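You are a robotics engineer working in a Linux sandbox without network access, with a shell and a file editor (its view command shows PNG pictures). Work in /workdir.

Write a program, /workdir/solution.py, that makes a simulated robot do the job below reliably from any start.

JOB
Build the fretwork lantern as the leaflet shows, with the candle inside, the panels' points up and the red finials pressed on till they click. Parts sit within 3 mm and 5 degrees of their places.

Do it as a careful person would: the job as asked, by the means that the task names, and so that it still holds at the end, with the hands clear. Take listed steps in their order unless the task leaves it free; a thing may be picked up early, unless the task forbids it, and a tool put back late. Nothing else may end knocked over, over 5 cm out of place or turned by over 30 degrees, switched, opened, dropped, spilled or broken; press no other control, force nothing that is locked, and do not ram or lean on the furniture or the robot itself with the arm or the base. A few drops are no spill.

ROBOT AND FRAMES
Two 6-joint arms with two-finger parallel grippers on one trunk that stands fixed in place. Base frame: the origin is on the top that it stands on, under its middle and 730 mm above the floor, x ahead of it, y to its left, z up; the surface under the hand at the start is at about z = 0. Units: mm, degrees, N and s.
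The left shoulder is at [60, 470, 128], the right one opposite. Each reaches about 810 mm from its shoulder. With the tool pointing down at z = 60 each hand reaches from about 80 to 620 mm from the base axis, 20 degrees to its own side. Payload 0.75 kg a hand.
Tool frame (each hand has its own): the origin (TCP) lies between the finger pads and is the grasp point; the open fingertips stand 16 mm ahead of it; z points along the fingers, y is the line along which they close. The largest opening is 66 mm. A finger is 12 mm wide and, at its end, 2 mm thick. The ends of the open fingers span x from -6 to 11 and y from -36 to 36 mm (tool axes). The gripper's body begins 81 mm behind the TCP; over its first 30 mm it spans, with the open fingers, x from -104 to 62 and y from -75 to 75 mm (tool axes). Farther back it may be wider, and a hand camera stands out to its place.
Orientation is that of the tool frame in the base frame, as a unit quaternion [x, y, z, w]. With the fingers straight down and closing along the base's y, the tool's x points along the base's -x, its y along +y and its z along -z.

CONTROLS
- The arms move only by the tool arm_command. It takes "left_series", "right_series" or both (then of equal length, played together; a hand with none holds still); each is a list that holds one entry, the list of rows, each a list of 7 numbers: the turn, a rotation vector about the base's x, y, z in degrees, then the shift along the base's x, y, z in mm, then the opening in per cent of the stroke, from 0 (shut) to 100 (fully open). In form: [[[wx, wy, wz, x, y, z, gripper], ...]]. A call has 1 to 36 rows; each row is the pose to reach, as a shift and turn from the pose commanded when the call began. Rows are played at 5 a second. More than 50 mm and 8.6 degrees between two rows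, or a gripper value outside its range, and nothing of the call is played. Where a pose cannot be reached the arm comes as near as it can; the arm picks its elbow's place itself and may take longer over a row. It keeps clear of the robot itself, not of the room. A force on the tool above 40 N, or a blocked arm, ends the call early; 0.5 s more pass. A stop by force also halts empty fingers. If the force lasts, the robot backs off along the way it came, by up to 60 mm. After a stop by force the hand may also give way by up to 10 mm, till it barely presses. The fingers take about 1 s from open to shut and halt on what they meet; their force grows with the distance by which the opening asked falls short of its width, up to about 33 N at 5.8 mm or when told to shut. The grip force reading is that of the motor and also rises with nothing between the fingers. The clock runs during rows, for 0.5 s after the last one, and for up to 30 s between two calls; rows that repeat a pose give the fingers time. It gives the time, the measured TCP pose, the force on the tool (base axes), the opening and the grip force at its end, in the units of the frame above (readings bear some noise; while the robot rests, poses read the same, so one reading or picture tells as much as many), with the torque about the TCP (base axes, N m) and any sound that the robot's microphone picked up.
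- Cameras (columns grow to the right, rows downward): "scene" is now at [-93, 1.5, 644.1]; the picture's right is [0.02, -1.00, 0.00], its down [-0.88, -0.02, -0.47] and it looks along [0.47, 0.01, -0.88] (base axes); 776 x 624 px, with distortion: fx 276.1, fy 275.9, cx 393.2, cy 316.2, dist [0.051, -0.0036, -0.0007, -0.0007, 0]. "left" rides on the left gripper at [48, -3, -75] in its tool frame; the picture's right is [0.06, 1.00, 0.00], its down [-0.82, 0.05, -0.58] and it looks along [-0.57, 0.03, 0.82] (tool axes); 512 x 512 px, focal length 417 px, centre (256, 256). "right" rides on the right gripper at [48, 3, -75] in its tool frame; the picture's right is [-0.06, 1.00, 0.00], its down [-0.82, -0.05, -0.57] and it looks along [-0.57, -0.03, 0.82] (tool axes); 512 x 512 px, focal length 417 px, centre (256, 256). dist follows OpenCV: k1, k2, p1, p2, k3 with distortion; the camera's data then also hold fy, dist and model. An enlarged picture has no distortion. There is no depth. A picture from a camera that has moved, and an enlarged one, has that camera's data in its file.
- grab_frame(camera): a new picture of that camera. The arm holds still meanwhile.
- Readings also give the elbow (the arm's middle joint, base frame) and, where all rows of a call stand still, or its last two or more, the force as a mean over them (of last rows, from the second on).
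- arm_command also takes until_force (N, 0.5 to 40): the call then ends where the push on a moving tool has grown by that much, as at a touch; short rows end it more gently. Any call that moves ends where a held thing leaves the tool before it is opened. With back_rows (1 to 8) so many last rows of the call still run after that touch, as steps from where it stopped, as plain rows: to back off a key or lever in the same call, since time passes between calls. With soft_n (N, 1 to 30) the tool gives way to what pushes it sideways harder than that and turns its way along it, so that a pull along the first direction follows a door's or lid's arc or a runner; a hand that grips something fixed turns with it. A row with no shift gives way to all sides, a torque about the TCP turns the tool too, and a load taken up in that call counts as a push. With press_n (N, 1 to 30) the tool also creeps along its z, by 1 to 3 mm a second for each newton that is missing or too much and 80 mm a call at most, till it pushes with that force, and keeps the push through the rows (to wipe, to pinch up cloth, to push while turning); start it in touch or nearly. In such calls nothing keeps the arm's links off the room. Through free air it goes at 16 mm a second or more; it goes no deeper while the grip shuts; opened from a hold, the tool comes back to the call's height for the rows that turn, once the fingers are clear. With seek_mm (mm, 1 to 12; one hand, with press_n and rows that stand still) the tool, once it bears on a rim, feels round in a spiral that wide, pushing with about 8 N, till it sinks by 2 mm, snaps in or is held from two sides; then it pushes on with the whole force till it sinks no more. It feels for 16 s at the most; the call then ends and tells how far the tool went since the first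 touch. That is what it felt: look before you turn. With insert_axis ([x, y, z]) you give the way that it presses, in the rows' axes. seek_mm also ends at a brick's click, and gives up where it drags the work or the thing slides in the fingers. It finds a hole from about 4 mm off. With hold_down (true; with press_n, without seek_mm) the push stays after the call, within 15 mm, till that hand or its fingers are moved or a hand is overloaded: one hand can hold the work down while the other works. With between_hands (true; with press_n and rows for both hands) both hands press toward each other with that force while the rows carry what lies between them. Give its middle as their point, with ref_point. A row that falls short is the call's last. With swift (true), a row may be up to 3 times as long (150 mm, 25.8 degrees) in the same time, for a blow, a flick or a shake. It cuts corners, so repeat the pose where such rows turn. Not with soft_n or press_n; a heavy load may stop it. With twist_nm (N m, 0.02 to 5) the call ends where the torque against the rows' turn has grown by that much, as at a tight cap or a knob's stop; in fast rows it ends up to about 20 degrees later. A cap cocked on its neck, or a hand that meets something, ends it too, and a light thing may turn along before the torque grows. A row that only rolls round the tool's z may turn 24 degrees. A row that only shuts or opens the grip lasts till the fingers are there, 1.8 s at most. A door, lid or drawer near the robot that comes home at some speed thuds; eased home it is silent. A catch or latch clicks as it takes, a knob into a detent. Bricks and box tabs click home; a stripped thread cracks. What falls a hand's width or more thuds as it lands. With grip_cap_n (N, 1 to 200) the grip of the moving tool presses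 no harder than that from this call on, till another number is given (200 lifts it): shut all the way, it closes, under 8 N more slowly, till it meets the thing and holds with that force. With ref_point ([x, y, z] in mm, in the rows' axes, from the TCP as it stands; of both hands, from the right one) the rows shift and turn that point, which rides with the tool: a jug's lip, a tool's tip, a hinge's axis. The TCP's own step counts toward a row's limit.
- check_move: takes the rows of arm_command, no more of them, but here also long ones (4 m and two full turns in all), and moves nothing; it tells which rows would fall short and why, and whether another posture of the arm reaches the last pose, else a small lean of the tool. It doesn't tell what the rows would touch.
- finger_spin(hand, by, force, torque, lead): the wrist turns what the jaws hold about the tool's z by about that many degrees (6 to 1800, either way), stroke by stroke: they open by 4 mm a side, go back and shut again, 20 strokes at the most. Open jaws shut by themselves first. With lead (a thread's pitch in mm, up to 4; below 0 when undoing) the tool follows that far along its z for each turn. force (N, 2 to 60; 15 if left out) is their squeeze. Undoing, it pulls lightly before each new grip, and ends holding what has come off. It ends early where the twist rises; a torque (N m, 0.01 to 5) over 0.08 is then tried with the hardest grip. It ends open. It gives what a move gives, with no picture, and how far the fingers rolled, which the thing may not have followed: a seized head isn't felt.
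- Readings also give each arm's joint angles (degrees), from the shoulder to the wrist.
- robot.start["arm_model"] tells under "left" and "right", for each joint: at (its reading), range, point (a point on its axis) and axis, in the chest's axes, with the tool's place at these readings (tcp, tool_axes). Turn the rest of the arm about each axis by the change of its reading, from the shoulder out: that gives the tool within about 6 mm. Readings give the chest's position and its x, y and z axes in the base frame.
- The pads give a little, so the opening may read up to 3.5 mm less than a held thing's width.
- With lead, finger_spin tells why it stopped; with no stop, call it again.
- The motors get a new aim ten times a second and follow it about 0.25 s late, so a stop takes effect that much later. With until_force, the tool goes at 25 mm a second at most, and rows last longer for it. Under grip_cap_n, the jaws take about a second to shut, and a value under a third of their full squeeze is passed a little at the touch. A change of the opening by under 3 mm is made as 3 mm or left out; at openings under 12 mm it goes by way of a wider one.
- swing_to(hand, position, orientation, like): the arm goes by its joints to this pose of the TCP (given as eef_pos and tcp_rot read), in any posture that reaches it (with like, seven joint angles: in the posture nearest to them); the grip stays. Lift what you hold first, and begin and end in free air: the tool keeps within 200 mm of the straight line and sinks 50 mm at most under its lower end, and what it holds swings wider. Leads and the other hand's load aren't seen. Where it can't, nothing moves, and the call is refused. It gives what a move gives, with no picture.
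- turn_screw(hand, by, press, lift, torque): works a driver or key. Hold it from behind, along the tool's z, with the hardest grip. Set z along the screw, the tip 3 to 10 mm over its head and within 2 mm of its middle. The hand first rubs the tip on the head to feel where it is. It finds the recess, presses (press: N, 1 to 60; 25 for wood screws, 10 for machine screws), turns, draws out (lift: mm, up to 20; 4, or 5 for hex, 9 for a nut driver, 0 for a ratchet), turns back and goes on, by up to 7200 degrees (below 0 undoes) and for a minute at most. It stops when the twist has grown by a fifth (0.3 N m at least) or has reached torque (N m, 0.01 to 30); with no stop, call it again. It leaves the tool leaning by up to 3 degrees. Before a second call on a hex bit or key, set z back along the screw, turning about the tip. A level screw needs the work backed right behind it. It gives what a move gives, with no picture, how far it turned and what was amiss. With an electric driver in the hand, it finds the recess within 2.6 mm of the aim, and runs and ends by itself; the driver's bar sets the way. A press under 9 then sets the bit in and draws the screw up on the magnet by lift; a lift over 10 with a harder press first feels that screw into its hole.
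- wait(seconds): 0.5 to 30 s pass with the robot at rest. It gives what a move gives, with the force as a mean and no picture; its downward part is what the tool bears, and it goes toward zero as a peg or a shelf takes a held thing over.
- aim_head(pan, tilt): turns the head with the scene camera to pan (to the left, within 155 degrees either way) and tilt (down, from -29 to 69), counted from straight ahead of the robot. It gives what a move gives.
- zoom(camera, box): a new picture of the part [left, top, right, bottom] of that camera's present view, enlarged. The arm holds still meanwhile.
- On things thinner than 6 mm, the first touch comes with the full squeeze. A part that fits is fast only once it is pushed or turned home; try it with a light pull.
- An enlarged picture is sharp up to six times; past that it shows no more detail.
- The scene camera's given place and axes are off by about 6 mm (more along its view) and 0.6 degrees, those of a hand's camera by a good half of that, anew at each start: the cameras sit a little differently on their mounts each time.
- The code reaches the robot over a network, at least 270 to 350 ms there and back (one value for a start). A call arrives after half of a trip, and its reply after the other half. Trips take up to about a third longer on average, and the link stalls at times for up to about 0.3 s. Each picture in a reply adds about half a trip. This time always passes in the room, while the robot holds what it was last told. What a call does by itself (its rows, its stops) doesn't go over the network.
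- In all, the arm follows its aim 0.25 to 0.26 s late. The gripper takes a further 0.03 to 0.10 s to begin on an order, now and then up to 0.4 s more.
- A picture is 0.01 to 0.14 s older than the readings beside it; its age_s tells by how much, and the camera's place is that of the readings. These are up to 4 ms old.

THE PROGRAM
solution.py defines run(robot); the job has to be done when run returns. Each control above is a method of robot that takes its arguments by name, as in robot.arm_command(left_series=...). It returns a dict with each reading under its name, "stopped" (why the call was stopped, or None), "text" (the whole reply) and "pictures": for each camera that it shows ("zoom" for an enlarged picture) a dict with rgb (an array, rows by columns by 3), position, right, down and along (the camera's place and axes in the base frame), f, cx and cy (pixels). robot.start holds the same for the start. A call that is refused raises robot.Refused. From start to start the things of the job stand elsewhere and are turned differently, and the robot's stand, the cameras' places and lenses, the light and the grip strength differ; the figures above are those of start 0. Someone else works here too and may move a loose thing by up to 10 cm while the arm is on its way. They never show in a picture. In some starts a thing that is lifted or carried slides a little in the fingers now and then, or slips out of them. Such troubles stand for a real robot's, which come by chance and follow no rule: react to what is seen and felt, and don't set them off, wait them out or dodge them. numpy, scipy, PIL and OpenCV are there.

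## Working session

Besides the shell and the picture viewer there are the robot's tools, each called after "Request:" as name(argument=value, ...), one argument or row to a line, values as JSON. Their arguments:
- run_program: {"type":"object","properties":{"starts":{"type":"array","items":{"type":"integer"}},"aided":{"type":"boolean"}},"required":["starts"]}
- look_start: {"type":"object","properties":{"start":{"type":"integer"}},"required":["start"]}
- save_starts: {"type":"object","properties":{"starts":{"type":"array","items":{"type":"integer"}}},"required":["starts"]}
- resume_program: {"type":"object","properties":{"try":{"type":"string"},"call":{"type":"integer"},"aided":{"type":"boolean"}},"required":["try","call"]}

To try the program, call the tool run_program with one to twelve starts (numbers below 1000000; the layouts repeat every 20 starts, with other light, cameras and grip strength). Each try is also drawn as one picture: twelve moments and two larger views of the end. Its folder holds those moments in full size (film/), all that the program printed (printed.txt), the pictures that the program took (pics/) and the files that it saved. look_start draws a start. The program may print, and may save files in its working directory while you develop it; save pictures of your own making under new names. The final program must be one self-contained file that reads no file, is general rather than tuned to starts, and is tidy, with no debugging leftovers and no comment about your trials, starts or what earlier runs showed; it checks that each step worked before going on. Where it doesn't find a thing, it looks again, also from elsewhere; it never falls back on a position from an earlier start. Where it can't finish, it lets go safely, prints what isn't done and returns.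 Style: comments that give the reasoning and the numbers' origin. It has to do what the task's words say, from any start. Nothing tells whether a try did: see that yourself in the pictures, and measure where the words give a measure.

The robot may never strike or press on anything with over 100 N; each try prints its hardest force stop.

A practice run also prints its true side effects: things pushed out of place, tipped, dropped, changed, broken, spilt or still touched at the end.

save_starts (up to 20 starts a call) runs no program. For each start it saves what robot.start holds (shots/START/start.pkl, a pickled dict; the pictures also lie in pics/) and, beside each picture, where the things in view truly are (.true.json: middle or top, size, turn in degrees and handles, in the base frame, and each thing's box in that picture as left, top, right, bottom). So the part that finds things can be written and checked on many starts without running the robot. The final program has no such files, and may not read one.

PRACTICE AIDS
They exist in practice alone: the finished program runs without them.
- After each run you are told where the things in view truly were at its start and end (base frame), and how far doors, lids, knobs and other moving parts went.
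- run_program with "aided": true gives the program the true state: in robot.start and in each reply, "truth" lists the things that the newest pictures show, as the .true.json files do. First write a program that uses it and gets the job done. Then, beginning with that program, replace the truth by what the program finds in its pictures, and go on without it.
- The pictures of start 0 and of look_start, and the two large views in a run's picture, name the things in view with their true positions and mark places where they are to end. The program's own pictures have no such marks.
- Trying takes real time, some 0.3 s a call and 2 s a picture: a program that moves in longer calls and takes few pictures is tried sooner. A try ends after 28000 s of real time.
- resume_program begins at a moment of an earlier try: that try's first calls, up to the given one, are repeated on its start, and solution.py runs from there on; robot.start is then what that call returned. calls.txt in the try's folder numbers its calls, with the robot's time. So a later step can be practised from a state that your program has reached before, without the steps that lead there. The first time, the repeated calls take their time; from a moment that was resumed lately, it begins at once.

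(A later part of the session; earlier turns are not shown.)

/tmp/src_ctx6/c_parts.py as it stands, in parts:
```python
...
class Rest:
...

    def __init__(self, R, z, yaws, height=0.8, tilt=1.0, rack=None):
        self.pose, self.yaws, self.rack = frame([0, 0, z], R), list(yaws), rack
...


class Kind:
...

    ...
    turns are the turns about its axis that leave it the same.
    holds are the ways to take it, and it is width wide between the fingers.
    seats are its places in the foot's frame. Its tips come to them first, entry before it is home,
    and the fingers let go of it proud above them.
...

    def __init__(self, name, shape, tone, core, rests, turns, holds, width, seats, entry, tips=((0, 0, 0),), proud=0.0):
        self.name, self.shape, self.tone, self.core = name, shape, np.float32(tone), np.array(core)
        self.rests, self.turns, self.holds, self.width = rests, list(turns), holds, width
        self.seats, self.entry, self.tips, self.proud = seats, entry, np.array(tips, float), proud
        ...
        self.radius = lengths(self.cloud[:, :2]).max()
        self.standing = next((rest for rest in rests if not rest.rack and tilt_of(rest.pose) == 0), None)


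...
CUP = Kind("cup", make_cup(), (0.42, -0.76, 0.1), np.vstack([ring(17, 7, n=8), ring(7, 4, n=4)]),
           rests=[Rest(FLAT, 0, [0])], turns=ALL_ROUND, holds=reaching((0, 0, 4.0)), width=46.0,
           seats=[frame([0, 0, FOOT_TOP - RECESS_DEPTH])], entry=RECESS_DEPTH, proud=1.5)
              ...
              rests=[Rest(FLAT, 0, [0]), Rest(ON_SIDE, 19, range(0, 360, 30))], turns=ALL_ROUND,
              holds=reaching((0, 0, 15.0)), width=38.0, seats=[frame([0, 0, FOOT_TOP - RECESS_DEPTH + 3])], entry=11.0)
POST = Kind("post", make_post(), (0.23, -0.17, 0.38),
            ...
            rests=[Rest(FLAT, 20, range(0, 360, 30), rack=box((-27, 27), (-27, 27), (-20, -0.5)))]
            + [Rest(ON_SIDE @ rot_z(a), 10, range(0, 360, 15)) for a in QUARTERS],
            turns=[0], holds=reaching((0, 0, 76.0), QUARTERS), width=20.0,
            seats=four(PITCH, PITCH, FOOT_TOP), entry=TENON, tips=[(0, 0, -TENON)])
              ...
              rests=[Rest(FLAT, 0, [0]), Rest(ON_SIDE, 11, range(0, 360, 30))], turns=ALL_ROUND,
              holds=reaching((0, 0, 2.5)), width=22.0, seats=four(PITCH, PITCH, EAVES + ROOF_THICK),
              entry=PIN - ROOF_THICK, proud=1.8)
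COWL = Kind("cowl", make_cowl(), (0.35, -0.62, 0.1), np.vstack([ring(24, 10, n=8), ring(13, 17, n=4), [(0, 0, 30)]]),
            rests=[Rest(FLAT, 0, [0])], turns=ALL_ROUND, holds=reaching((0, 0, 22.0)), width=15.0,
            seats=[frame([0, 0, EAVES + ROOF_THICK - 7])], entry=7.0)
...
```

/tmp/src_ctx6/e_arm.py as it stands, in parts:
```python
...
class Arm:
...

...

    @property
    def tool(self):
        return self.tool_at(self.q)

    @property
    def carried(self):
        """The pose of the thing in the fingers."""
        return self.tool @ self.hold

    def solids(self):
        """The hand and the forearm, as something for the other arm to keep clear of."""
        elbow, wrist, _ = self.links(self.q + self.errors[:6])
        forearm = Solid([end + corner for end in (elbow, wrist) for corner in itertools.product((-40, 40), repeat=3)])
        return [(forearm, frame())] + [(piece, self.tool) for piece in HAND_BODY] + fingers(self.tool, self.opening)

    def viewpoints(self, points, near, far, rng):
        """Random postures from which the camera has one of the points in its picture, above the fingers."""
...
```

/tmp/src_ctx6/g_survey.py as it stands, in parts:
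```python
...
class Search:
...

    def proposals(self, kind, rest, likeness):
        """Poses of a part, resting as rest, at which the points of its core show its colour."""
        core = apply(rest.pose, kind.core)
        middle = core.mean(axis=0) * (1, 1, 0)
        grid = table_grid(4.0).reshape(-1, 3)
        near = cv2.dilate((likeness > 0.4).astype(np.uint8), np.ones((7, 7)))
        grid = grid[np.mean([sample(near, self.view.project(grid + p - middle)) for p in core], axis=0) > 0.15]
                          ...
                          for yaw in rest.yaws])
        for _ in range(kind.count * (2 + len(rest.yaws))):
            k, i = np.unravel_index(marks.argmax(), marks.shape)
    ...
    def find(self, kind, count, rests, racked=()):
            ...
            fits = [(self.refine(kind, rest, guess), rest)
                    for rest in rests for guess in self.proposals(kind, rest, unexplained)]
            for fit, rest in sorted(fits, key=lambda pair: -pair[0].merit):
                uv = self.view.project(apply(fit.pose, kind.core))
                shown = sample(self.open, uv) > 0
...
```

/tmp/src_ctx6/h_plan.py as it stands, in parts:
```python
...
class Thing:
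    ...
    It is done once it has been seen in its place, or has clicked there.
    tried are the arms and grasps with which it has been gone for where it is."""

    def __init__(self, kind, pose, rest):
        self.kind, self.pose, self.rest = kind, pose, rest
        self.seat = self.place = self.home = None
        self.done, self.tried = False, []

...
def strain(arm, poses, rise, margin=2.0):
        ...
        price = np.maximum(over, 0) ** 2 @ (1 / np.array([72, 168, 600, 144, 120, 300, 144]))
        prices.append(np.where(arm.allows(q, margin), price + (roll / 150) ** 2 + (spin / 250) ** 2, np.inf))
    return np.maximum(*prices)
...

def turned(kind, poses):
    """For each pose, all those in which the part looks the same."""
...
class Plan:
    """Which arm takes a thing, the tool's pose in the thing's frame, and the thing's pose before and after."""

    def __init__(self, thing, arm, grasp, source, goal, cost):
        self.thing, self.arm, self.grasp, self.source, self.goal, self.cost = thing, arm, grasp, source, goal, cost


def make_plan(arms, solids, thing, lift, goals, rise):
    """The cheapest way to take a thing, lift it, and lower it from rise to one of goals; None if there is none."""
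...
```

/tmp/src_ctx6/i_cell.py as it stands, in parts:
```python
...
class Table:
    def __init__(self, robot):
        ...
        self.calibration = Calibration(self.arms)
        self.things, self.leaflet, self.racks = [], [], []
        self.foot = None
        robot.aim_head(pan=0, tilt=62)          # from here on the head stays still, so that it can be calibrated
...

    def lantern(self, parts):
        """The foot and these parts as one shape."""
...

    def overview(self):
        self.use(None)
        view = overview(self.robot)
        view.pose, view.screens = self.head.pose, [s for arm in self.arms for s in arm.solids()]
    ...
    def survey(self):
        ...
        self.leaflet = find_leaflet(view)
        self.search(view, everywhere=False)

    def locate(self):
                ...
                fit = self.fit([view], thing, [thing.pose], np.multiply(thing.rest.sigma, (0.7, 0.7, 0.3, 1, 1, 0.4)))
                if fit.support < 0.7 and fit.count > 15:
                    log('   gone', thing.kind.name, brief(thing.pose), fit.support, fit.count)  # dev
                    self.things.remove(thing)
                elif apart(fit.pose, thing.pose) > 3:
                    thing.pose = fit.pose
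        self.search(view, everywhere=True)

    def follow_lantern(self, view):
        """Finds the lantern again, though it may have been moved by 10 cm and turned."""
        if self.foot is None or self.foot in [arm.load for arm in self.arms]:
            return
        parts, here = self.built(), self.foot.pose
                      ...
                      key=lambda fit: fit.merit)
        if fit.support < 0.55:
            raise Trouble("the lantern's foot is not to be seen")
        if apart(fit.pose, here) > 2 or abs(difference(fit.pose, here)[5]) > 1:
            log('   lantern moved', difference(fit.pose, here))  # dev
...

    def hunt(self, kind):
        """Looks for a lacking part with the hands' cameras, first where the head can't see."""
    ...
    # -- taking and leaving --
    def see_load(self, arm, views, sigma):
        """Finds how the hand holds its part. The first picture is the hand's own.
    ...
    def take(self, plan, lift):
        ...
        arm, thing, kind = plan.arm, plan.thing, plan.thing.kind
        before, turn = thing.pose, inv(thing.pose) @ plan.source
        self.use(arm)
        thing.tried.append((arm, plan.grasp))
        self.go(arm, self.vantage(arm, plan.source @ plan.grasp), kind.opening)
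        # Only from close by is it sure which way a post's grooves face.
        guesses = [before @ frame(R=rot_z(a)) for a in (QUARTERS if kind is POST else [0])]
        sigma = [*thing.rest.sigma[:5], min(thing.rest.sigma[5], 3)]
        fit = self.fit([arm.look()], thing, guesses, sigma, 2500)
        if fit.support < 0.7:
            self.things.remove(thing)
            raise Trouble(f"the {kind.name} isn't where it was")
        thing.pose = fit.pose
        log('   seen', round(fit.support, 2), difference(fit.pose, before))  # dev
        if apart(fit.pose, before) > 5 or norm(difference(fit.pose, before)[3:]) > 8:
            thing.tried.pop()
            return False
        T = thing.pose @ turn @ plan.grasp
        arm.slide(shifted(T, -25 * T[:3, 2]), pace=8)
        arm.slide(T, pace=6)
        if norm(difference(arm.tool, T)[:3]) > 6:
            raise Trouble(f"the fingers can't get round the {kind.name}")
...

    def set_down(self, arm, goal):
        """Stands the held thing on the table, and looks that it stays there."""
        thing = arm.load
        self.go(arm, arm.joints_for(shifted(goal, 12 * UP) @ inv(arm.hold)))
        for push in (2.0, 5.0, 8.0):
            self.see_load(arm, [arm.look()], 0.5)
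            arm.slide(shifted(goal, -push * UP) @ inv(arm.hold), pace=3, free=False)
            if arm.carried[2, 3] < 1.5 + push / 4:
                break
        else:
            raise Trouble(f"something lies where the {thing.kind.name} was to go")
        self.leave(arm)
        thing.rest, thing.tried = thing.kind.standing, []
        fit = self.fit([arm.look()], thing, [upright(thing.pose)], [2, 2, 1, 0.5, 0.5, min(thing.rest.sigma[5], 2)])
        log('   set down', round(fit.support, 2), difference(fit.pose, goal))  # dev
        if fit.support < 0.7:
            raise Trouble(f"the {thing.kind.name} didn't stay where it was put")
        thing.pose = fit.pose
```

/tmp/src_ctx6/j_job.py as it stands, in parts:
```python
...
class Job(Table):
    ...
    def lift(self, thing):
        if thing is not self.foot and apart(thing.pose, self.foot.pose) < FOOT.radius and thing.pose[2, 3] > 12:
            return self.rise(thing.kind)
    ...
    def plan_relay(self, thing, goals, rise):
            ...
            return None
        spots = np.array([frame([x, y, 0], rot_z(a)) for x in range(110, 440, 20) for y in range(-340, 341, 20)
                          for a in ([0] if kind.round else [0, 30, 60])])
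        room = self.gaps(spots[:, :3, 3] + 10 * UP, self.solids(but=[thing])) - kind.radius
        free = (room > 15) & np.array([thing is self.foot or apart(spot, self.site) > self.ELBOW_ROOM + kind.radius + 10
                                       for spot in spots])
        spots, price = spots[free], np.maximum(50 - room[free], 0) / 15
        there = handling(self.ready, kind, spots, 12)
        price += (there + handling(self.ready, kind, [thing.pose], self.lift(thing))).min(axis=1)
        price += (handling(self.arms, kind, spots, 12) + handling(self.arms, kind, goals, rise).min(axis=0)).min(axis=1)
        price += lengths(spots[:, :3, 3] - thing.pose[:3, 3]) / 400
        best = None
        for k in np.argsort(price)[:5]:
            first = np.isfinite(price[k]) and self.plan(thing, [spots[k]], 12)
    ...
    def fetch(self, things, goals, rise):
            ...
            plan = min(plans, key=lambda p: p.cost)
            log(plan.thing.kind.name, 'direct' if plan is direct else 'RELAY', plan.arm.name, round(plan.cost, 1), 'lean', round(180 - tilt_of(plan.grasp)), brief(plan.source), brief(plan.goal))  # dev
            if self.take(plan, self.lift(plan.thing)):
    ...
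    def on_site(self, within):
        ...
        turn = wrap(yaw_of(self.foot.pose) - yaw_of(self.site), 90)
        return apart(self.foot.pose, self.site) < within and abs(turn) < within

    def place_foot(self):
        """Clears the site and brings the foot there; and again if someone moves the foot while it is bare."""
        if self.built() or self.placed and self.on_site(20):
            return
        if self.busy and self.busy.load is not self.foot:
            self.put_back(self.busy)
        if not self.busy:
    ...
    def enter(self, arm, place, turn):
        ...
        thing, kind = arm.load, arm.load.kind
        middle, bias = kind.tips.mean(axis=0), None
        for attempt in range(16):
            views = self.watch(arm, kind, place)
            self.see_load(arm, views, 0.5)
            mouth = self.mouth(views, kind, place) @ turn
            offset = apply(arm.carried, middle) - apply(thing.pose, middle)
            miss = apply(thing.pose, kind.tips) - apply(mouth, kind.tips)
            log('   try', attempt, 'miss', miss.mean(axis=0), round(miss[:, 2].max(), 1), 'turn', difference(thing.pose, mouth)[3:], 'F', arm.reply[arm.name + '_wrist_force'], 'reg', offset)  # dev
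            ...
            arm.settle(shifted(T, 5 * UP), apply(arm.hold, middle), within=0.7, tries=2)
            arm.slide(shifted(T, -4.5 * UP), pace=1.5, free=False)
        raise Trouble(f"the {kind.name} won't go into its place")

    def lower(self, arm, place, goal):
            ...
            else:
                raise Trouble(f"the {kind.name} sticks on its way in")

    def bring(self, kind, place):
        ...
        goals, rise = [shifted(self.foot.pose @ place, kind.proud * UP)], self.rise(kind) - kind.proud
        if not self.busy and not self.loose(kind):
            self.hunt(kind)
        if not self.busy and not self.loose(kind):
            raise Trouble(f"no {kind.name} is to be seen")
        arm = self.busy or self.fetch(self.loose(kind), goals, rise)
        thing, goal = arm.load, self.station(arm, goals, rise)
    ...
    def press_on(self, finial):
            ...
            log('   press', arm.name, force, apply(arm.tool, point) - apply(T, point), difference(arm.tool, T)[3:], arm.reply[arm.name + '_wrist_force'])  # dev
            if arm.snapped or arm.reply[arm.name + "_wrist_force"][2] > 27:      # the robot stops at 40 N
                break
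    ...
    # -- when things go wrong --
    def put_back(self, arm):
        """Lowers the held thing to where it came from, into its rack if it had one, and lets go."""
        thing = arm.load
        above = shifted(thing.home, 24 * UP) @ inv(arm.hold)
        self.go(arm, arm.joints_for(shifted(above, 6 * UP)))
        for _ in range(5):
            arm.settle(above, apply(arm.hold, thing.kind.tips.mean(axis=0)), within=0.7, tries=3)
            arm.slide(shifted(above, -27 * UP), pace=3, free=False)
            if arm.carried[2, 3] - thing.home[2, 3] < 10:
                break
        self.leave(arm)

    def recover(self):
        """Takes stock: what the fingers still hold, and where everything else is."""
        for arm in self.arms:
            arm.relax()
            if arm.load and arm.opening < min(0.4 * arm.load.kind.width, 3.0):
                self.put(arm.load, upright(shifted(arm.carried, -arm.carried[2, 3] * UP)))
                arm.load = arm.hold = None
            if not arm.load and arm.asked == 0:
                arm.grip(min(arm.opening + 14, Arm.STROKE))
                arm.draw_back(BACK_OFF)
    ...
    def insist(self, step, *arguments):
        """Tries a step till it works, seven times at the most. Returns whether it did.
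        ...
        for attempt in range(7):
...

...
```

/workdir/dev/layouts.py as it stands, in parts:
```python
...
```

```bash
cd /workdir && cat > /tmp/e.py <<'E'
exec(open('/workdir/dev/ed.py').read())
# ---- parts
sub('c_parts.py','''        self.standing = next((rest for rest in rests if not rest.rack and tilt_of(rest.pose) == 0), None)
''','''        self.standing = next((rest for rest in rests if np.allclose(rest.pose, frame())), None)
        # A part that has fallen may also lean on something, and a round one may end up in any way.
        if self.round:
            self.tumbles = [Rest(T[:3, :3], T[2, 3] + 2, range(0, 360, 45), 4.0, 12.0)
                            for T in map(self.tipped, range(30, 180, 30))]
            self.tumbles.append(Rest(rot_y(180), self.tipped(180)[2, 3], [0], 2.0, 6.0))
        else:
            self.tumbles = [Rest(rest.pose[:3, :3], rest.pose[2, 3] + 8, rest.yaws, 8.0, 8.0)
                            for rest in rests if not rest.rack]

    def tipped(self, tilt):
        """The part's pose on the table, tipped over by so many degrees."""
        return frame(-(self.cloud @ rot_y(tilt)[2]).min() * UP, rot_y(tilt))

    def rights_itself(self, tilt):
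        """Whether the part falls back on its base when it is let go of at this tilt, with 3 mm to spare."""
        points, middle = self.cloud @ rot_y(tilt).T, rot_y(tilt) @ self.core.mean(axis=0)
        return tilt == 0 or points[points[:, 2].argmin(), 0] > middle[0] + 3
''')
sub('c_parts.py','''            + [Rest(ON_SIDE @ rot_z(a), 10, range(0, 360, 15)) for a in QUARTERS],''',
'''            + [Rest(ON_SIDE @ rot_z(a), 10, range(0, 360, 15)) for a in QUARTERS]
            + [Rest(FLAT, TENON, range(0, 360, 30))],''')
# ---- search
swap('g_survey.py','__init__','''
    def __init__(self, view, solids, floors=()):
        """solids hide what is behind them. floors are flat things, on which parts may have landed."""
        self.view, self.solids = view, []
        red, green, blue = cv2.split(np.log((view.smooth + 8) / (table_colour(view) + 8)).astype(np.float32))
        self.tone = np.dstack([red - green, blue - green, red])
        self.open = np.ones(view.rgb.shape[:2], np.uint8)       # where nothing known is seen
        self.explain([s for s in solids if not any(s[0] is floor for floor, _ in floors)])
        self.solids = list(solids)
        self.ground = table = table_grid(4.0).reshape(-1, 3)
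        for floor, T in floors:
            middle = apply(T, floor.corners)[:, 2].mean()
            over = table[floor.distance(apply(inv(T), table + middle * UP)) < 0]
            self.ground = np.vstack([self.ground, over + (middle + np.ptp(floor.corners[:, 2]) / 2) * UP])
''')
sub('g_survey.py','''    def proposals(self, kind, rest, likeness):
        """Poses of a part, resting as rest, at which the points of its core show its colour."""''','''    def proposals(self, kind, rest, likeness, count):
        """Poses for count parts, resting as rest, at which the points of the core show the part's colour."""''')
sub('g_survey.py','''        grid = table_grid(4.0).reshape(-1, 3)
        near =''','''        grid = self.ground[self.ground[:, 2] == 0] if rest.rack else self.ground
        near =''')
sub('g_survey.py','for _ in range(kind.count * (2 + len(rest.yaws))):','for _ in range((count + 1) * (2 + len(rest.yaws))):')
sub('g_survey.py','''self.proposals(kind, rest, unexplained)]
            for fit, rest in sorted(fits, key=lambda pair: -pair[0].merit):
''','''self.proposals(kind, rest, unexplained, count)]
            # A tumbled pose is so free that it always fits a little better.
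            fits.sort(key=lambda pair: -pair[0].merit * (1.0 if pair[1] in kind.rests else 0.85))
            for fit, rest in fits:
''')
# ---- planner
sub('h_plan.py','''    tried are the arms and grasps with which it has been gone for where it is."""

    def __init__(self, kind, pose, rest):
        self.kind, self.pose, self.rest = kind, pose, rest
''','''    tried are the arms and grasps with which it has been gone for where it is.
    Unless it is sure, it may rest otherwise than it seems to."""

    def __init__(self, kind, pose, rest, sure=True):
        self.kind, self.pose, self.rest, self.sure = kind, pose, rest, sure
''')
sub('h_plan.py','''    def solids(self):
        return self.kind.shape.placed(self.pose)
''','''    def solids(self):
        return self.kind.shape.placed(self.pose)

    @property
    def tumbled(self):
        return tilt_of(self.pose) > 10
''')
sub('h_plan.py','''        prices.append(np.where(arm.allows(q, margin), price''','''        possible = arm.allows(q, margin) & (T[..., 2, 2] < -0.45)       # flatter fingers bring the hand to the table
        prices.append(np.where(possible, price''')
sub('h_plan.py','''def turned(kind, poses):''','''def steep_holds(kind):
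    """Further holds, from the side and from below, for a part that has tumbled: all in which the fingers miss it."""
    finger = FINGER_POINTS + (0, kind.width / 2 + 1.5, 0)
    holds = [(kind.holds[0][0], bearing, lean, 0.0) for bearing in sorted({hold[1] for hold in kind.holds})
             for lean in range(-165, 181, 15) if not -60 < lean < 60]
    return [hold for hold, (grasp, _) in zip(holds, grasps(holds))
            if all(solid.distance(apply(inv(T) @ grasp, finger)).min() > 0 for solid, T in kind.shape.solids)]


def turned(kind, poses):''')
sub('h_plan.py','''    """Which arm takes a thing, the tool's pose in the thing's frame, and the thing's pose before and after."""

    def __init__(self, thing, arm, grasp, source, goal, cost):
        self.thing, self.arm, self.grasp, self.source, self.goal, self.cost = thing, arm, grasp, source, goal, cost
''','''    """Which arm takes a thing, which turn of it is counted from, the tool's pose in that frame, and where it goes."""

    def __init__(self, thing, arm, turn, grasp, goal, cost):
        self.thing, self.arm, self.turn, self.grasp, self.goal, self.cost = thing, arm, turn, grasp, goal, cost
''')
swap('h_plan.py','make_plan','''
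def make_plan(arms, solids, thing, lift, goals, rise, holds=None):
    """The cheapest way to take a thing, lift it, and lower it from rise to one of goals; None if there is none."""
    kind, best = thing.kind, Plan(thing, None, None, None, None, 99.0)
    rooms = [Room(arm, solids, kind.opening) for arm in arms]
    # A camera's error may put a thing a few millimetres into the table.
    start = shifted(thing.pose, max(-apply(thing.pose, kind.cloud)[:, 2].min(), 0) * UP)
    for (grasp, price), room in itertools.product(grasps(holds or kind.holds), rooms):
        price += 2.0 * sum(arm is room.arm and np.allclose(grasp, other) for arm, other in thing.tried)
        here, source = best_station(room, kind, [start], grasp, lift, best.cost - price)
        if source is not None:
            there, goal = best_station(room, kind, goals, grasp, rise, best.cost - price - here)
            if goal is not None:
                best = Plan(thing, room.arm, inv(start) @ source, grasp, goal, price + here + there)
    return best if best.arm else None
''')
# ---- table
sub('i_cell.py','''        self.things, self.leaflet, self.racks = [], [], []
''','''        self.things, self.lost, self.leaflet, self.racks = [], [], [], []
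''')
sub('i_cell.py','''    def lantern(self, parts):''','''    @property
    def busy(self):
        """The arm that holds something, if any."""
        return next((arm for arm in self.arms if arm.load), None)

    def forget(self, thing):
        self.things.remove(thing)
        self.lost.append(thing)

    def lantern(self, parts):''')
swap('i_cell.py','search','''
    def find(self, view, kind, count, anywhere, but=None):
        """Poses and rests of up to count further parts in a picture: as the kit is laid out, or however they are."""
        known = [thing for thing in self.things if thing not in (but, *(arm.load for arm in self.arms))]
        floors = []
        if anywhere and (kind.round or kind is POST):       # their colour shows against the foot and the roof
            floors = self.racks + [s for thing in known if thing.kind in (FOOT, ROOF) for s in thing.solids()]
        search = Search(view, self.leaflet + [s for thing in known for s in thing.solids()], floors)
        racked = [thing.pose for thing in self.loose(kind) if thing.rest.rack and thing in known]
        return search.find(kind, count, kind.rests + kind.tumbles if anywhere else kind.rests[:1], racked)

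    def search(self, view, anywhere):
        """Looks in a picture for the parts that are lacking."""
        for kind in (POST, PANEL, FOOT, ROOF, COWL, CUP, CANDLE, FINIAL):       # the tall ones hide the others
            for pose, rest in self.find(view, kind, self.lacking(kind), anywhere) if self.lacking(kind) else []:
                thing = Thing(kind, pose, rest, sure=not anywhere or bool(rest.rack))
                thing.tried = next((old.tried for old in self.lost if old.kind is kind and apart(old.pose, pose) < 15), [])
                self.things.append(thing)
                self.racks += [(rest.rack, upright(pose))] if rest.rack else []
                log('   found', kind.name, (kind.rests + kind.tumbles).index(rest), brief(pose))  # dev
        self.foot = next(iter(self.loose(FOOT)), None)
''')
sub('i_cell.py','everywhere=','anywhere=',None)
sub('i_cell.py','''    def overview(self):
        self.use(None)
''','''    def overview(self):
        self.use(self.busy)
''')
sub('i_cell.py','''                if fit.support < 0.7 and fit.count > 15:''','''                if fit.support < 0.55 and fit.count > 15:''')
sub('i_cell.py','''fit.count)  # dev
                    self.things.remove(thing)
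                elif apart(fit.pose, thing.pose) > 3:
                    thing.pose = fit.pose
''','''fit.count)  # dev
                    self.forget(thing)
                elif fit.support > 0.7 and apart(fit.pose, thing.pose) > 3:
                    thing.pose = fit.pose
''')
swap('i_cell.py','see_load','''
    def see(self, thing, view):
        """Puts a thing's pose right from a hand's picture, in which it may also turn up elsewhere or in another rest."""
        kind, before = thing.kind, thing.pose
        if thing.sure:
            # Only from close by is it clear which way a post's grooves face.
            guesses = [before @ frame(R=rot_z(a)) for a in (QUARTERS if kind is POST else [0])]
            fit = self.fit([view], thing, guesses, [*thing.rest.sigma[:5], min(thing.rest.sigma[5], 3)], 2500)
            log('   seen', round(fit.support, 2), difference(fit.pose, before))  # dev
            if fit.support > 0.7:
                thing.pose = fit.pose
                return
        found = self.find(view, kind, 1, anywhere=True, but=thing)
        if not found:
            self.forget(thing)
            raise Trouble(f"the {kind.name} isn't where it was")
        (thing.pose, thing.rest), thing.sure = found[0], True
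        log('   refound', kind.name, (kind.rests + kind.tumbles).index(thing.rest), brief(thing.pose))  # dev
        if apart(thing.pose, before) > 15:
            thing.tried = []

    def examine(self, thing):
        """Takes a hand's camera to a thing: from afar it can't be told how a fallen part lies."""
        core, solids = apply(thing.pose, thing.kind.core), self.solids(but=[thing])
        for arm in sorted(self.ready, key=lambda arm: norm(arm.shoulder - core[0])):
            room, near = self.room(arm), 150 + 2 * thing.kind.radius
            choice = [q for q in arm.viewpoints([core.mean(axis=0)], near, near + 90, self.rng)[:80]
                      if not hidden(arm.camera_at(q)[:3, 3], core, solids, 2.0).any() and room.at(q, 30.0) >= 30.0]
            if choice:
                self.use(arm)
                self.go(arm, min(choice, key=lambda q: strain(arm, arm.tool_at(q), 0)), Arm.STROKE)
                return self.see(thing, arm.look())

    def see_load(self, arm, views, sigma):
        """Finds how the hand holds its part. The first picture is the hand's own.
        A part may slide down and swing between the pads, but it can hardly move across them."""
        thing, tool = arm.load, views[0].tool
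        guess, pad = tool @ arm.hold, tool @ frame(PAD)
        fit = self.fit(views, thing, [guess], spread_about(pad, guess, [sigma] * 6))
        for enough, slides, swings, spread in ((0.92, (0, 5, 10), [0], [2.5, 0.6, 2.5, 1.2, 2.5, 0.8]),
                                               (0.7, (0, 10, 20), range(-45, 46, 15), [4, 1, 4, 2, 5, 1.5])):
            if fit.support < enough:
                guesses = [shifted(pad @ frame(R=rot_y(swing)) @ inv(pad) @ guess, -slide * UP)
                           for slide in slides for swing in swings]
                other = self.fit(views, thing, guesses, spread_about(pad, guess, spread), 7500 // len(guesses))
                fit = other if other.merit > fit.merit + 0.15 * fit.count else fit
        if fit.support < 0.65 and len(views) > 1:       # the cameras disagree: go by the nearer one
            return self.see_load(arm, views[:1], sigma)
        if fit.support < 0.6:
            raise Trouble(f"the {thing.kind.name} isn't in the fingers as it should be")
        if norm(difference(fit.pose @ inv(guess) @ pad, pad)[:3]) > 2.5 or norm(difference(fit.pose, guess)[3:]) > 4: log('   SLID', round(fit.support, 2), difference(fit.pose @ inv(guess) @ pad, pad))  # dev
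        thing.pose, arm.hold = fit.pose, inv(tool) @ fit.pose
''')
sub('i_cell.py','''        before, turn = thing.pose, inv(thing.pose) @ plan.source
        self.use(arm)
        thing.tried.append((arm, plan.grasp))
        self.go(arm, self.vantage(arm, plan.source @ plan.grasp), kind.opening)
        # Only from close by is it sure which way a post's grooves face.
        guesses = [before @ frame(R=rot_z(a)) for a in (QUARTERS if kind is POST else [0])]
        sigma = [*thing.rest.sigma[:5], min(thing.rest.sigma[5], 3)]
        fit = self.fit([arm.look()], thing, guesses, sigma, 2500)
        if fit.support < 0.7:
            self.things.remove(thing)
            raise Trouble(f"the {kind.name} isn't where it was")
        thing.pose = fit.pose
        log('   seen', round(fit.support, 2), difference(fit.pose, before))  # dev
        if apart(fit.pose, before) > 5 or norm(difference(fit.pose, before)[3:]) > 8:
            thing.tried.pop()
            return False
''','''        before, turn = thing.pose, plan.turn
        self.use(arm)
        thing.tried.append((arm, plan.grasp))
        self.go(arm, self.vantage(arm, before @ turn @ plan.grasp), kind.opening)
        self.see(thing, arm.look())
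        if apart(thing.pose, before) > 5 or norm(difference(thing.pose, before)[3:]) > 8:
            del thing.tried[-1:]
            return False
''')
sub('i_cell.py','''        if norm(difference(arm.tool, T)[:3]) > 6:''','''        if norm(difference(arm.tool, T)[:3]) > 8:''')
swap('i_cell.py','set_down','''
    def set_down(self, arm, goal):
        """Puts the held thing on the table, and looks how it stays there."""
        thing = arm.load
        self.go(arm, arm.joints_for(shifted(goal, 12 * UP) @ inv(arm.hold)))
        for push in (2.0, 5.0, 8.0):
            self.see_load(arm, [arm.look()], 0.5)
            arm.slide(shifted(goal, -push * UP) @ inv(arm.hold), pace=3, free=False)
            if arm.carried[2, 3] - goal[2, 3] < 1.5 + push / 4:
                break
        else:
            raise Trouble(f"something lies where the {thing.kind.name} was to go")
        self.leave(arm)
        thing.rest, thing.tried = thing.kind.standing, []
        thing.sure = tilt_of(goal) < 1 and thing.rest is not None
        thing.pose = upright(thing.pose) if thing.sure else thing.pose
        self.see(thing, arm.look())
''')
# ---- job
swap('j_job.py','plan','''
    def plan(self, thing, goals, rise, holds=None):
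        return make_plan(self.ready, self.solids(but=[thing]), thing, self.lift(thing), goals, rise, holds)

    def free_spots(self, thing):
        """Poses in which a thing can stand out of the lantern's way, each with a price for being cramped or far."""
        kind, site = thing.kind, self.foot.pose if self.built() else self.site
        spots = np.array([frame([x, y, 0], rot_z(a)) for x in range(110, 440, 20) for y in range(-340, 341, 20)
                          for a in ([0] if kind.round else [0, 30, 60])])
        room = self.gaps(spots[:, :3, 3] + 10 * UP, self.solids(but=[thing])) - kind.radius
        free = (room > 15) & ((thing is self.foot) | (lengths(spots[:, :3, 3] - site[:3, 3]) > self.ELBOW_ROOM + kind.radius + 10))
        spots = spots[free]
        return spots, np.maximum(50 - room[free], 0) / 15 + lengths(spots[:, :3, 3] - thing.pose[:3, 3]) / 400
''')
sub('j_job.py','''        spots = np.array([frame([x, y, 0], rot_z(a)) for x in range(110, 440, 20) for y in range(-340, 341, 20)
                          for a in ([0] if kind.round else [0, 30, 60])])
        room = self.gaps(spots[:, :3, 3] + 10 * UP, self.solids(but=[thing])) - kind.radius
        free = (room > 15) & np.array([thing is self.foot or apart(spot, self.site) > self.ELBOW_ROOM + kind.radius + 10
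                                       for spot in spots])
        spots, price = spots[free], np.maximum(50 - room[free], 0) / 15
''','''        spots, price = self.free_spots(thing)
''')
sub('j_job.py','''        price += lengths(spots[:, :3, 3] - thing.pose[:3, 3]) / 400
        best = None
''','''        best = None
''')
swap('j_job.py','fetch','''
    def plan_righting(self, thing, goals, rise):
        """For a thing that has tumbled: a plan to let go of it so nearly upright that it stands,
        or else lying so that it can be brought to one of goals. One grasp turns it by 100 degrees at the most."""
        kind = thing.kind
        spots, price = self.free_spots(thing)
        price += handling(self.ready, kind, spots, 12).min(axis=1)
        price += np.maximum(90 - self.gaps(spots[:, :3, 3] + 10 * UP, self.solids(but=[thing])), 0) / 20
        spots, holds = spots[np.argsort(price)[:60:10]], kind.holds + steep_holds(kind)
        for tilt in [*filter(kind.rights_itself, (0, 15, 30, 45)), 90]:
            poses = np.array([spot @ frame(R=rot_z(yaw)) @ kind.tipped(tilt) @ frame(R=rot_z(roll)) for spot in spots
                              for yaw in range(0, 360, 30) for roll in (QUARTERS if kind is POST else [0])])
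            if tilt == 90:
                onward = (handling(self.arms, kind, poses, 12) + handling(self.arms, kind, goals, rise).min(axis=0)).min(axis=1)
                poses = poses[onward < onward.min() + 1]
            plan = len(poses) and self.plan(thing, poses, 12, holds)
            if plan:
                return plan
        return None

    def fetch(self, things, goals, rise):
        """Takes one of the things in a grasp that serves for one of goals, by way of a free spot if need be."""
        for thing in things:
            if not thing.sure:
                self.examine(thing)
        for _ in range(7):
            direct = min(filter(None, (self.plan(thing, goals, rise) for thing in things)), key=lambda p: p.cost, default=None)
            plans = [direct] if direct else []
            if not direct or direct.cost > 2 * self.RELAY:
                plans += filter(None, (self.plan_relay(thing, goals, rise) for thing in things))
            if not plans:
                plans += filter(None, (self.plan_righting(thing, goals, rise) for thing in things if thing.tumbled))
            if not plans:
                raise Trouble(f"neither arm can bring the {things[0].kind.name} to its place")
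            plan = min(plans, key=lambda p: p.cost)
            log(plan.thing.kind.name, 'direct' if plan is direct else 'RELAY', plan.arm.name, round(plan.cost, 1), 'lean', round(180 - tilt_of(plan.grasp)), brief(plan.thing.pose @ plan.turn), brief(plan.goal))  # dev
            if self.take(plan, self.lift(plan.thing)):
                if plan is direct:
                    return plan.arm
                self.set_down(plan.arm, plan.goal)
        raise Trouble(f"the {things[0].kind.name} can't be got hold of")
''')
sub('j_job.py','''    @property
    def busy(self):
        """The arm that holds something, if any."""
        return next((arm for arm in self.arms if arm.load), None)

''','')
sub('j_job.py','brief(plan.source)','brief(plan.thing.pose @ plan.turn)')
sub('j_job.py','''            views = self.watch(arm, kind, place)
            self.see_load(arm, views, 0.5)
            mouth =''','''            views = self.watch(arm, kind, place)
            self.see_load(arm, views, 0.5)
            if norm(difference(arm.hold, planned)[3:]) > 8:
                raise Trouble(f"the {kind.name} has swung round in the fingers")
            mouth =''')
sub('j_job.py','''        middle, bias = kind.tips.mean(axis=0), None
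''','''        middle, bias, planned = kind.tips.mean(axis=0), None, arm.hold
''')
sub('j_job.py','''            arm.slide(shifted(T, -4.5 * UP), pace=1.5, free=False)
''','''            for push in (4.5, 7.5, 10.5):       # the joints may also stick short of their aim, with nothing touched
                arm.slide(shifted(T, -push * UP), pace=1.5, free=False)
                if arm.tool[2, 3] - T[2, 3] < -2.8 or arm.pressure > 1.5:
                    break
''')
sub('j_job.py','''            else:
                raise Trouble(f"the {kind.name} sticks on its way in")''','''            else:
                if stage or thing.pose[2, 3] - place[2, 3] > 0.3 * kind.entry:      # else it will drop home by itself
                    raise Trouble(f"the {kind.name} sticks on its way in")''')
sub('j_job.py','''arm.snapped or arm.reply[arm.name + "_wrist_force"][2] > 27:''','''arm.snapped or arm.pressure > 27:''')
sub('e_arm.py','''    def solids(self):
        """The hand and the forearm''','''    @property
    def pressure(self):
        """How hard the tool bears down on something, in N."""
        return self.reply[self.name + "_wrist_force"][2]

    def solids(self):
        """The hand and the forearm''')
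swap('j_job.py','put_back','''
    def put_back(self, arm):
        """Stands the held thing on a free spot, or lowers it into the rack that it came from, and lets go."""
        thing, kind = arm.load, arm.load.kind
        if not thing.rest.rack:
            spots, price = self.free_spots(thing)
            goals = spots[np.argsort(price)[:40]] @ kind.tipped(0)
            goal = best_station(Room(arm, self.solids(), kind.opening), kind, goals, inv(arm.hold), 12, held=True)[1]
            return self.set_down(arm, thing.home if goal is None else goal)
        home = self.station(arm, [thing.home], 28)
        self.go(arm, arm.joints_for(shifted(home, 30 * UP) @ inv(arm.hold)))
        for aside in ((0, 0), (0, 0), (1.5, 0), (-1.5, 0), (0, 1), (0, -1), (3, 0), (-3, 0)):
            self.see_load(arm, [arm.look()], 0.5)
            above = shifted(home @ frame([*aside, 0]), 24 * UP) @ inv(arm.hold)
            arm.settle(above, apply(arm.hold, kind.tips.mean(axis=0)), within=0.7, tries=3)
            arm.slide(shifted(above, -27 * UP), pace=3, free=False)
            if arm.carried[2, 3] - home[2, 3] < 6:
                return self.leave(arm)
            arm.slide(above, pace=4, free=False)
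        raise Trouble(f"the {kind.name} won't go back into its rack")
''')
sub('j_job.py','''                self.put(arm.load, upright(shifted(arm.carried, -arm.carried[2, 3] * UP)))
''','''                self.put(arm.load, upright(shifted(arm.carried, -arm.carried[2, 3] * UP)))
                if arm.load is not self.foot:
                    self.forget(arm.load)
''')
sub('j_job.py','''seven times at the most''','''eight times at the most''')
sub('j_job.py','''for attempt in range(7):''','''for attempt in range(8):''')
swap('j_job.py','finish','''
    def lay_down(self, arm):
        """Lowers the held thing to a free spot of the table, just as it hangs, and lets go."""
        spots, price = self.free_spots(arm.load)
        hanging = frame(R=arm.carried[:3, :3])
        hanging[2, 3] = -apply(hanging, arm.load.kind.cloud)[:, 2].min()
        goal = self.station(arm, spots[np.argsort(price)[:60]] @ hanging, 12)
        self.go(arm, arm.joints_for(shifted(goal, 12 * UP) @ inv(arm.hold)))
        arm.slide(shifted(goal, -2 * UP) @ inv(arm.hold), pace=3, free=False)
        self.leave(arm)

    def finish(self):
        """Empties the hands and takes them clear."""
        for step in (self.put_back, self.lay_down, self.use):
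            try:
                if self.busy or step == self.use:
                    step(self.busy)
            except Trouble as trouble:
                print(f"Trouble: {trouble}.")
        left = [f"{kind.name} ({len(self.unfilled(kind))})" for kind in KIT[1:] if self.unfilled(kind)]
        print("Not yet built in: " + ", ".join(left) if left else "The lantern is built.")
''')
sub('dev/mock.py','T=plan.source@plan.grasp','T=plan.thing.pose@plan.turn@plan.grasp')
E
python3 /tmp/e.py && cat > /tmp/a.py <<'E'
exec(open('/workdir/dev/load.py').read())
for k in KIT: print(k.name,[t for t in (0,15,30,45,60) if k.rights_itself(t)],[h[2] for h in steep_holds(k) if h[1]==0],k.standing is not None,len(k.tumbles),k.tipped(0)[2,3],k.tipped(90)[2,3],k.tipped(180)[2,3])
E
python3 /tmp/a.py; dev/mockall
```

```text
foot [0, 15, 30, 45, 60] [-165, -150, -135, -120, -105, -90, -75, -60, 60, 75, 90, 105, 120, 135, 150, 165, 180] True 1 -0.5 63.5 21.500000000000007
cup [0, 15, 30, 45, 60] [-165, -150, -135, -120, -105, -90, -75, -60, 60, 75, 90, 105, 120, 135, 150, 165, 180] True 6 -0.0 22.85 14.000000000000004
candle [0, 15, 30] [-165, -150, -135, -120, -105, -90, -75, -60, 60, 75, 90, 105, 120, 135, 150, 165, 180] True 6 -0.0 18.85 38.0
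post [0] [-165, -150, -135, -120, -105, -90, -75, -60, 60, 75, 90, 105, 120, 135, 150, 165, 180] False 5 16.0 9.88 126.0
panel [0, 15, 30] [-165, -150, -135, -120, -105, -90, -75, -60, 60, 75, 90, 105, 120, 135, 150, 165, 180] False 1 -0.0 40.5 104.0
roof [0, 15, 30, 45, 60] [-165, -150, -135, -120, -105, -90, -75, -60, 60, 75, 90, 105, 120, 135, 150, 165, 180] True 1 -0.5 61.6 9.500000000000007
finial [0, 15] [-165, -150, -135, -120, -105, -90, -75, -60, 60, 75, 90, 105, 120, 135, 150, 165, 180] True 6 -0.0 11.0 24.0
cowl [0, 15, 30, 45, 60] [-75, -60, 75] True 6 -0.0 30.95 39.0
0 site [235, 45, 0, 75] 7.8 foot [220, 24, 0, 168] 2/12s   
     fin+L:4.8/0 fooR:0.0/0 cupR:0.8/0 canR:0.6/10 posL:0.0/0 posL:0.1/0 posL:0.1/0 posL:1.2/10 panL:0.5/0 panL:0.3/10 panL:0.6/0 panL:1.0/0 rooR:0.2/0 finR:0.3/0 finL:0.3/0 finL:0.3/0 cowR:3.5/38
1 site [250, 45, 0, 75] 5.8 foot [342, 39, 0, 165] 2/9s   
     fooL:0.1/0 cupL:2.8/30 canR:0.7/10 posL:0.1/0 posL:0.1/0 posL:0.1/0 posL:0.6/10 panL:0.5/10 panL:0.3/10 panL:0.5/0 panL:0.7/10 rooR:0.1/0 finR:0.3/0 finR:1.3/20 finR:1.5/20 cowR:0.2/10
2 site [235, 60, 0, 60] 9.0 foot [163, 17, 0, 131] 2/13s   
     fin+L:5.0/10 fooL:0.3/0 cupR:1.0/10 canL:0.3/0 posL:0.1/0 posL:0.1/0 posL:0.1/0 posL:0.4/10 panL:0.5/10 panL:0.2/10 panL:0.5/10 panL:0.4/10 rooR:0.3/10 finL:0.3/0 finR:1.3/20 finR:3.7/38 cowR:0.6/10
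3 site [250, 45, 0, 75] 8.0 foot [228, 40, 0, -85] 2/11s   
     fooR:0.0/0 cupR:1.6/20 canR:0.3/0 posL:0.0/0 posL:0.1/0 posL:0.0/0 posL:0.9/10 panL:0.5/10 panL:0.3/10 panL:0.5/0 panL:0.8/10 rooR:0.2/0 finR:2.4/30 finR:2.6/30 finR:5.3/45 cowR:2.5/30
4 site [250, 45, 0, 75] 6.3 foot [274, 1, 0, -96] 2/11s   
     fooR:0.0/0 cupR:3.4/30 canR:0.3/0 posL:0.0/0 posL:0.1/0 posL:0.0/0 posL:0.9/10 panL:0.5/10 panL:0.3/10 panL:0.5/0 panL:0.8/10 rooR:0.2/0 finR:0.6/10 finR:1.4/20 finR:1.9/20 cowR:0.2/10
5 site [295, 0, 0, 60] 15.7 foot [108, 209, 0, 134] 2/18s   
     fin+R:5.0/10 fin+R:4.9/0 fooL:1.1/20 cupR:0.7/0 canR:0.3/0 posL:0.2/10 posL:0.0/0 posL:0.1/0 posL:1.2/20 panL:0.7/0 panL:0.5/10 panL:2.1/20 panL:5.3/38 rooR:0.1/0 finR:1.2/20 finR:1.2/20 finR:0.3/0 cowR:0.7/10
6 site [250, 45, 0, 75] 8.2 foot [190, 42, 0, -89] 2/11s   
     cow+L:4.0/0 fooL:0.0/0 cupR:2.8/30 canR:0.9/10 posL:0.0/0 posL:0.1/0 posL:0.0/0 posL:0.9/10 panL:0.5/10 panL:0.3/10 panL:0.5/0 panL:0.8/10 rooR:0.2/0 finR:0.3/0 finR:1.4/20 finR:1.6/20 cowL:0.0/0
7 site [250, 45, 0, 75] 8.2 foot [175, -36, 0, 37] 2/9s   
     fooR:0.1/0 cupR:0.7/0 canR:1.1/10 posL:0.0/0 posL:0.1/0 posL:0.0/0 posL:0.9/10 panL:0.5/10 panL:0.3/10 panL:0.5/0 panL:0.8/10 rooR:0.2/0 finR:3.6/38 finR:5.3/45 finL:7.6/51 cowR:0.2/10
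8 site [250, 45, 0, 75] 6.0 foot [345, 14, 0, 114] 2/8s   
     fooR:0.0/0 cupR:2.8/30 canR:0.3/0 posL:0.1/0 posL:0.1/0 posL:0.1/0 posL:0.6/10 panL:0.5/10 panL:0.3/10 panL:0.5/0 panL:0.7/10 rooR:0.2/0 finR:0.3/0 finR:1.4/20 finL:2.3/30 cowR:0.2/10
9 site [250, 45, 0, 75] 4.8 foot [109, 232, 0, -30] 2/11s   
     fooL:0.3/0 cupL:0.7/0 canR:0.5/0 posL:0.1/0 posL:0.1/0 posL:0.1/0 posL:0.6/10 panL:0.5/10 panL:0.3/10 panL:0.5/0 panL:0.7/10 rooR:0.1/0 finR:0.3/0 finL:0.3/0 finL:0.5/10 cowR:0.2/10
10 site [265, 45, 0, 75] 7.8 foot [246, 8, 0, -93] 2/13s   
     fooR:0.0/0 cupR:3.1/30 canL:0.3/0 posL:0.1/0 posL:0.1/0 posL:0.0/0 posL:0.5/0 panL:0.5/10 panL:0.3/10 panL:0.4/10 panL:0.7/10 rooR:0.1/0 finR:0.3/0 finR:4.0/38 finR:11.2/56 cowR:0.3/10
11 site [145, 195, 0, 75] 13.8 foot [419, -57, 0, -92] 2/18s   
     fooL:1.3/20 cupL:1.0/10 canL:5.3/45 posL:0.3/10 posL:1.2/20 posL:0.1/0 posL:0.1/0 panL:3.1/30 panL:0.9/20 panL:0.3/10 panL:0.3/10 roo*R:9.8/0 rooL:3.2/10 finL:1.2/20 fin*R:6.0/0 finL:1.5/20 finR:2.9/30 cowR:6.4/51
12 site [272, 61, 0, 77] 4.1 foot [272, 61, 0, 77] 2/11s   
     cupR:1.3/10 canR:0.9/10 posL:0.0/0 posL:0.4/0 posL:0.1/0 posL:0.1/0 panL:0.3/10 panL:0.5/10 panL:0.5/0 panL:0.3/10 rooR:0.2/0 finR:2.4/30 finR:0.6/10 finR:0.6/10 cowR:0.9/20
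13 site [250, 45, 0, 75] 7.0 foot [336, 64, 0, -158] 3/15s   
     fin+R:4.8/0 fooL:0.0/0 cupR:0.7/0 canR:0.3/0 posL:0.1/0 posL:0.1/0 posL:0.1/0 posL:0.6/10 panL:0.5/10 panL:0.3/10 panL:0.5/0 panL:0.7/10 rooR:0.1/0 finR:0.3/0 finR:1.3/20 finR:1.6/20 cowR:0.2/10
14 site [250, 45, 0, 75] 5.9 foot [318, 47, 0, -3] 2/11s   
     fooL:0.1/0 cupR:0.7/0 canR:3.8/38 posL:0.0/0 posL:0.1/0 posL:0.0/0 posL:0.9/10 panL:0.5/10 panL:0.3/10 panL:0.5/0 panL:0.8/10 rooR:0.1/0 finR:0.3/0 finR:1.3/20 finR:2.4/30 cowR:0.2/10
15 site [265, 60, 0, 75] 9.1 foot [58, 261, 0, 128] 2/6s FAIL neither arm can bring the foot to its place  
     fin+L:4.8/0
16 site [250, 45, 0, 75] 10.8 foot [425, 59, 0, -135] 3/17s  [('cowl', 1)] 
     can+R:4.1/0 fin+L:4.8/0 fin+L:5.0/10 fooL:0.0/0 cupR:0.7/0 canR:0.3/0 posL:0.1/0 posL:0.1/0 posL:0.1/0 posL:0.6/10 panL:0.5/10 panL:0.3/10 panL:0.5/0 panL:0.7/10 rooR:0.1/0 finR:0.3/0 finL:0.3/0 finL:0.3/0 cowR:0.4/10
17 site [250, 60, 0, 60] 7.8 foot [228, 48, 0, -88] 2/12s  [('cowl', 2)] 
     fooR:0.0/0 cupL:0.7/0 canL:0.3/0 posL:0.1/0 posL:0.1/0 posL:0.0/0 posL:0.3/10 panL:0.5/10 panL:0.2/10 panL:0.4/10 panL:0.6/0 rooR:0.2/10 finR:1.4/20 finR:4.0/38 finR:7.0/51 cowR:0.7/10
18 site [250, 45, 0, 75] 6.3 foot [220, 38, 0, -117] 2/10s   
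     fooR:0.0/0 cupR:0.7/0 canR:0.5/0 posL:0.0/0 posL:0.1/0 posL:0.0/0 posL:0.9/10 panL:0.5/10 panL:0.3/10 panL:0.5/0 panL:0.8/10 rooR:0.2/0 finR:0.3/0 finR:2.5/30 finR:2.5/30 cowR:0.2/10
19 site [295, 0, 0, 60] 19.8 foot [52, 224, 0, -52] 2/22s  [('panel', 1)] 
     can+R:4.2/10 fin+R:4.8/0 fin+R:4.8/0 fin+R:5.0/10 fooL:1.4/20 cupR:1.0/10 canR:0.3/0 posL:1.2/20 posL:0.2/10 posL:0.0/0 posL:0.1/0 panL:5.2/38 panL:0.7/0 panL:0.5/10 panL:2.1/20 rooR:0.1/0 finR:0.3/0 finR:1.2/20 finR:1.2/20 cowR:0.2/10
```

```bash
cd /workdir && cat > /tmp/e.py <<'E'
exec(open('/workdir/dev/ed.py').read())
swap('h_plan.py','steep_holds','''
def steep_holds(kind):
    """Further holds, from the side and from below, for a part that has tumbled: all in which the fingers miss it."""
    finger = FINGER_POINTS + (0, kind.width / 2 + 1.5, 0)
    both = np.vstack([finger, finger * (1, -1, 1)])
    holds = [((0, 0, kind.waist - 5.5), bearing, lean, 0.0) for bearing in sorted({hold[1] for hold in kind.holds})
             for lean in range(-165, 181, 15) if kind.waist and not -60 < lean < 60]
    return [hold for hold, (grasp, _) in zip(holds, grasps(holds))
            if all(solid.distance(apply(inv(T) @ grasp, both)).min() > 0 for solid, T in kind.shape.solids)]
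''')
sub('c_parts.py','''    holds are the ways to take it, and it is width wide between the fingers.
''','''    holds are the ways to take it, and it is width wide between the fingers; waist is the height at which
    it can be pinched from any side.
''')
sub('c_parts.py','''seats, entry, tips=((0, 0, 0),), proud=0.0):''','''seats, entry,
                 tips=((0, 0, 0),), proud=0.0, waist=None):''')
sub('c_parts.py','''self.rests, self.turns, self.holds, self.width = rests, list(turns), holds, width''','''self.rests, self.turns, self.holds, self.width, self.waist = rests, list(turns), holds, width, waist''')
sub('c_parts.py','width=46.0,','width=46.0, waist=7.0,')
sub('c_parts.py','''width=38.0, seats''','''width=38.0, waist=19.0,
              seats''')
sub('c_parts.py','width=20.0,','width=20.0, waist=70.0,')
sub('c_parts.py','''width=22.0, seats=four(PITCH, PITCH, EAVES + ROOF_THICK),
              entry''','''width=22.0, waist=11.0,
              seats=four(PITCH, PITCH, EAVES + ROOF_THICK), entry''')
sub('c_parts.py','width=15.0,','width=15.0, waist=32.0,')
sub('i_cell.py','''        self.lost.append(thing)
''','''        self.lost.append(thing)
        if thing is self.foot:
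            self.foot = None
''')
sub('i_cell.py','''        if fit.support < 0.55:
            raise Trouble("the lantern's foot is not to be seen")
        if apart''','''        if fit.support < 0.55 and parts:
            raise Trouble("the lantern is not to be seen")
        if fit.support < 0.55:
            self.forget(self.foot)
        elif apart''')
sub('i_cell.py','''        if self.foot is None or self.foot in [arm.load for arm in self.arms]:
            return''','''        if self.foot is None or self.foot in [arm.load for arm in self.arms]:
            return''')
sub('i_cell.py','''    def hunt(self, kind):''','''    def needed(self, kind):
        """The loose parts of a kind, of which there must be one."""
        if not self.loose(kind):
            self.hunt(kind)
        if not self.loose(kind):
            raise Trouble(f"no {kind.name} is to be seen")
        return self.loose(kind)

    def hunt(self, kind):''')
sub('j_job.py','''                self.put(arm.load, upright(shifted(arm.carried, -arm.carried[2, 3] * UP)))
                if arm.load is not self.foot:
                    self.forget(arm.load)
''','''                self.forget(arm.load)
''')
sub('j_job.py','''        if not self.busy and not self.loose(kind):
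            self.hunt(kind)
        if not self.busy and not self.loose(kind):
            raise Trouble(f"no {kind.name} is to be seen")
        arm = self.busy or self.fetch(self.loose(kind), goals, rise)''','''        arm = self.busy or self.fetch(self.needed(kind), goals, rise)''')
sub('j_job.py','''        if not self.foot:
            self.hunt(FOOT)
        if not self.foot:
            raise Trouble("the foot is not to be seen")
''','''        self.needed(FOOT)
''')
sub('j_job.py','''        return apart(self.foot.pose, self.site) < within and abs(turn) < within''','''        return apart(self.foot.pose, self.site) < within and abs(turn) < within and tilt_of(self.foot.pose) < 4''')
sub('j_job.py','''        if self.built() or self.placed and self.on_site(20):''','''        self.needed(FOOT)
        if self.built() or self.placed and self.on_site(20):''')
sub('j_job.py','''        if thing is not self.foot and apart(''','''        if self.built() and apart(''')
E
python3 /tmp/e.py; cat > /tmp/a.py <<'E'
exec(open('/workdir/dev/cp.py').read())
print([h[2] for h in steep_holds(COWL)],steep_holds(ROOF))
ims=[]
for R,c,o,kind in (('030_start8','install15',560,COWL),('030_start13','place_foot0',107,CUP),('032_start25','install14',None,FINIAL),('032_start6','install9',411,PANEL)):
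    R='/workdir/runs/'+R+'/'; j=cp(R+'cp_%s.pkl'%c); j.lost=[]
    for t in j.things: t.sure=True
    o=o or sorted(int(f[2:-4]) for f in os.listdir(R) if f[:2]=='ov')[-1]
    v=ov(R+'ov%d.pkl'%o); v.pose=j.head.pose; v.screens=[]
    t=j.loose(kind)[-1]; j.forget(t); t0=time.time()
    f=j.find(v,kind,1,True); print(kind.name,o,[(brief(p),round(tilt_of(p)),(kind.rests+kind.tumbles).index(r)) for p,r in f],time.time()-t0)
    if f:
        im=draw(v,[(kind.shape,f[0][0])],4); u=(v.project(apply(f[0][0],kind.core.mean(0)))*4).astype(int); u=np.clip(u,250,None); ims.append(im[u[1]-250:u[1]+250,u[0]-250:u[0]+250])
save('/tmp/m.png',ims,4)
E
python3 /tmp/a.py
```

```text
[-90, -75, -60, 60, 75, 90] []
cowl 560 [([408, -89, 29, -149], 131, 4)] 8.74554443359375
cup 107 [([493, -207, 24, 103], 144, 4)] 3.3604581356048584
finial 691 [([272, 425, 10, -139], 89, 1)] 1.8971357345581055
panel 411 [] 11.098941564559937
```

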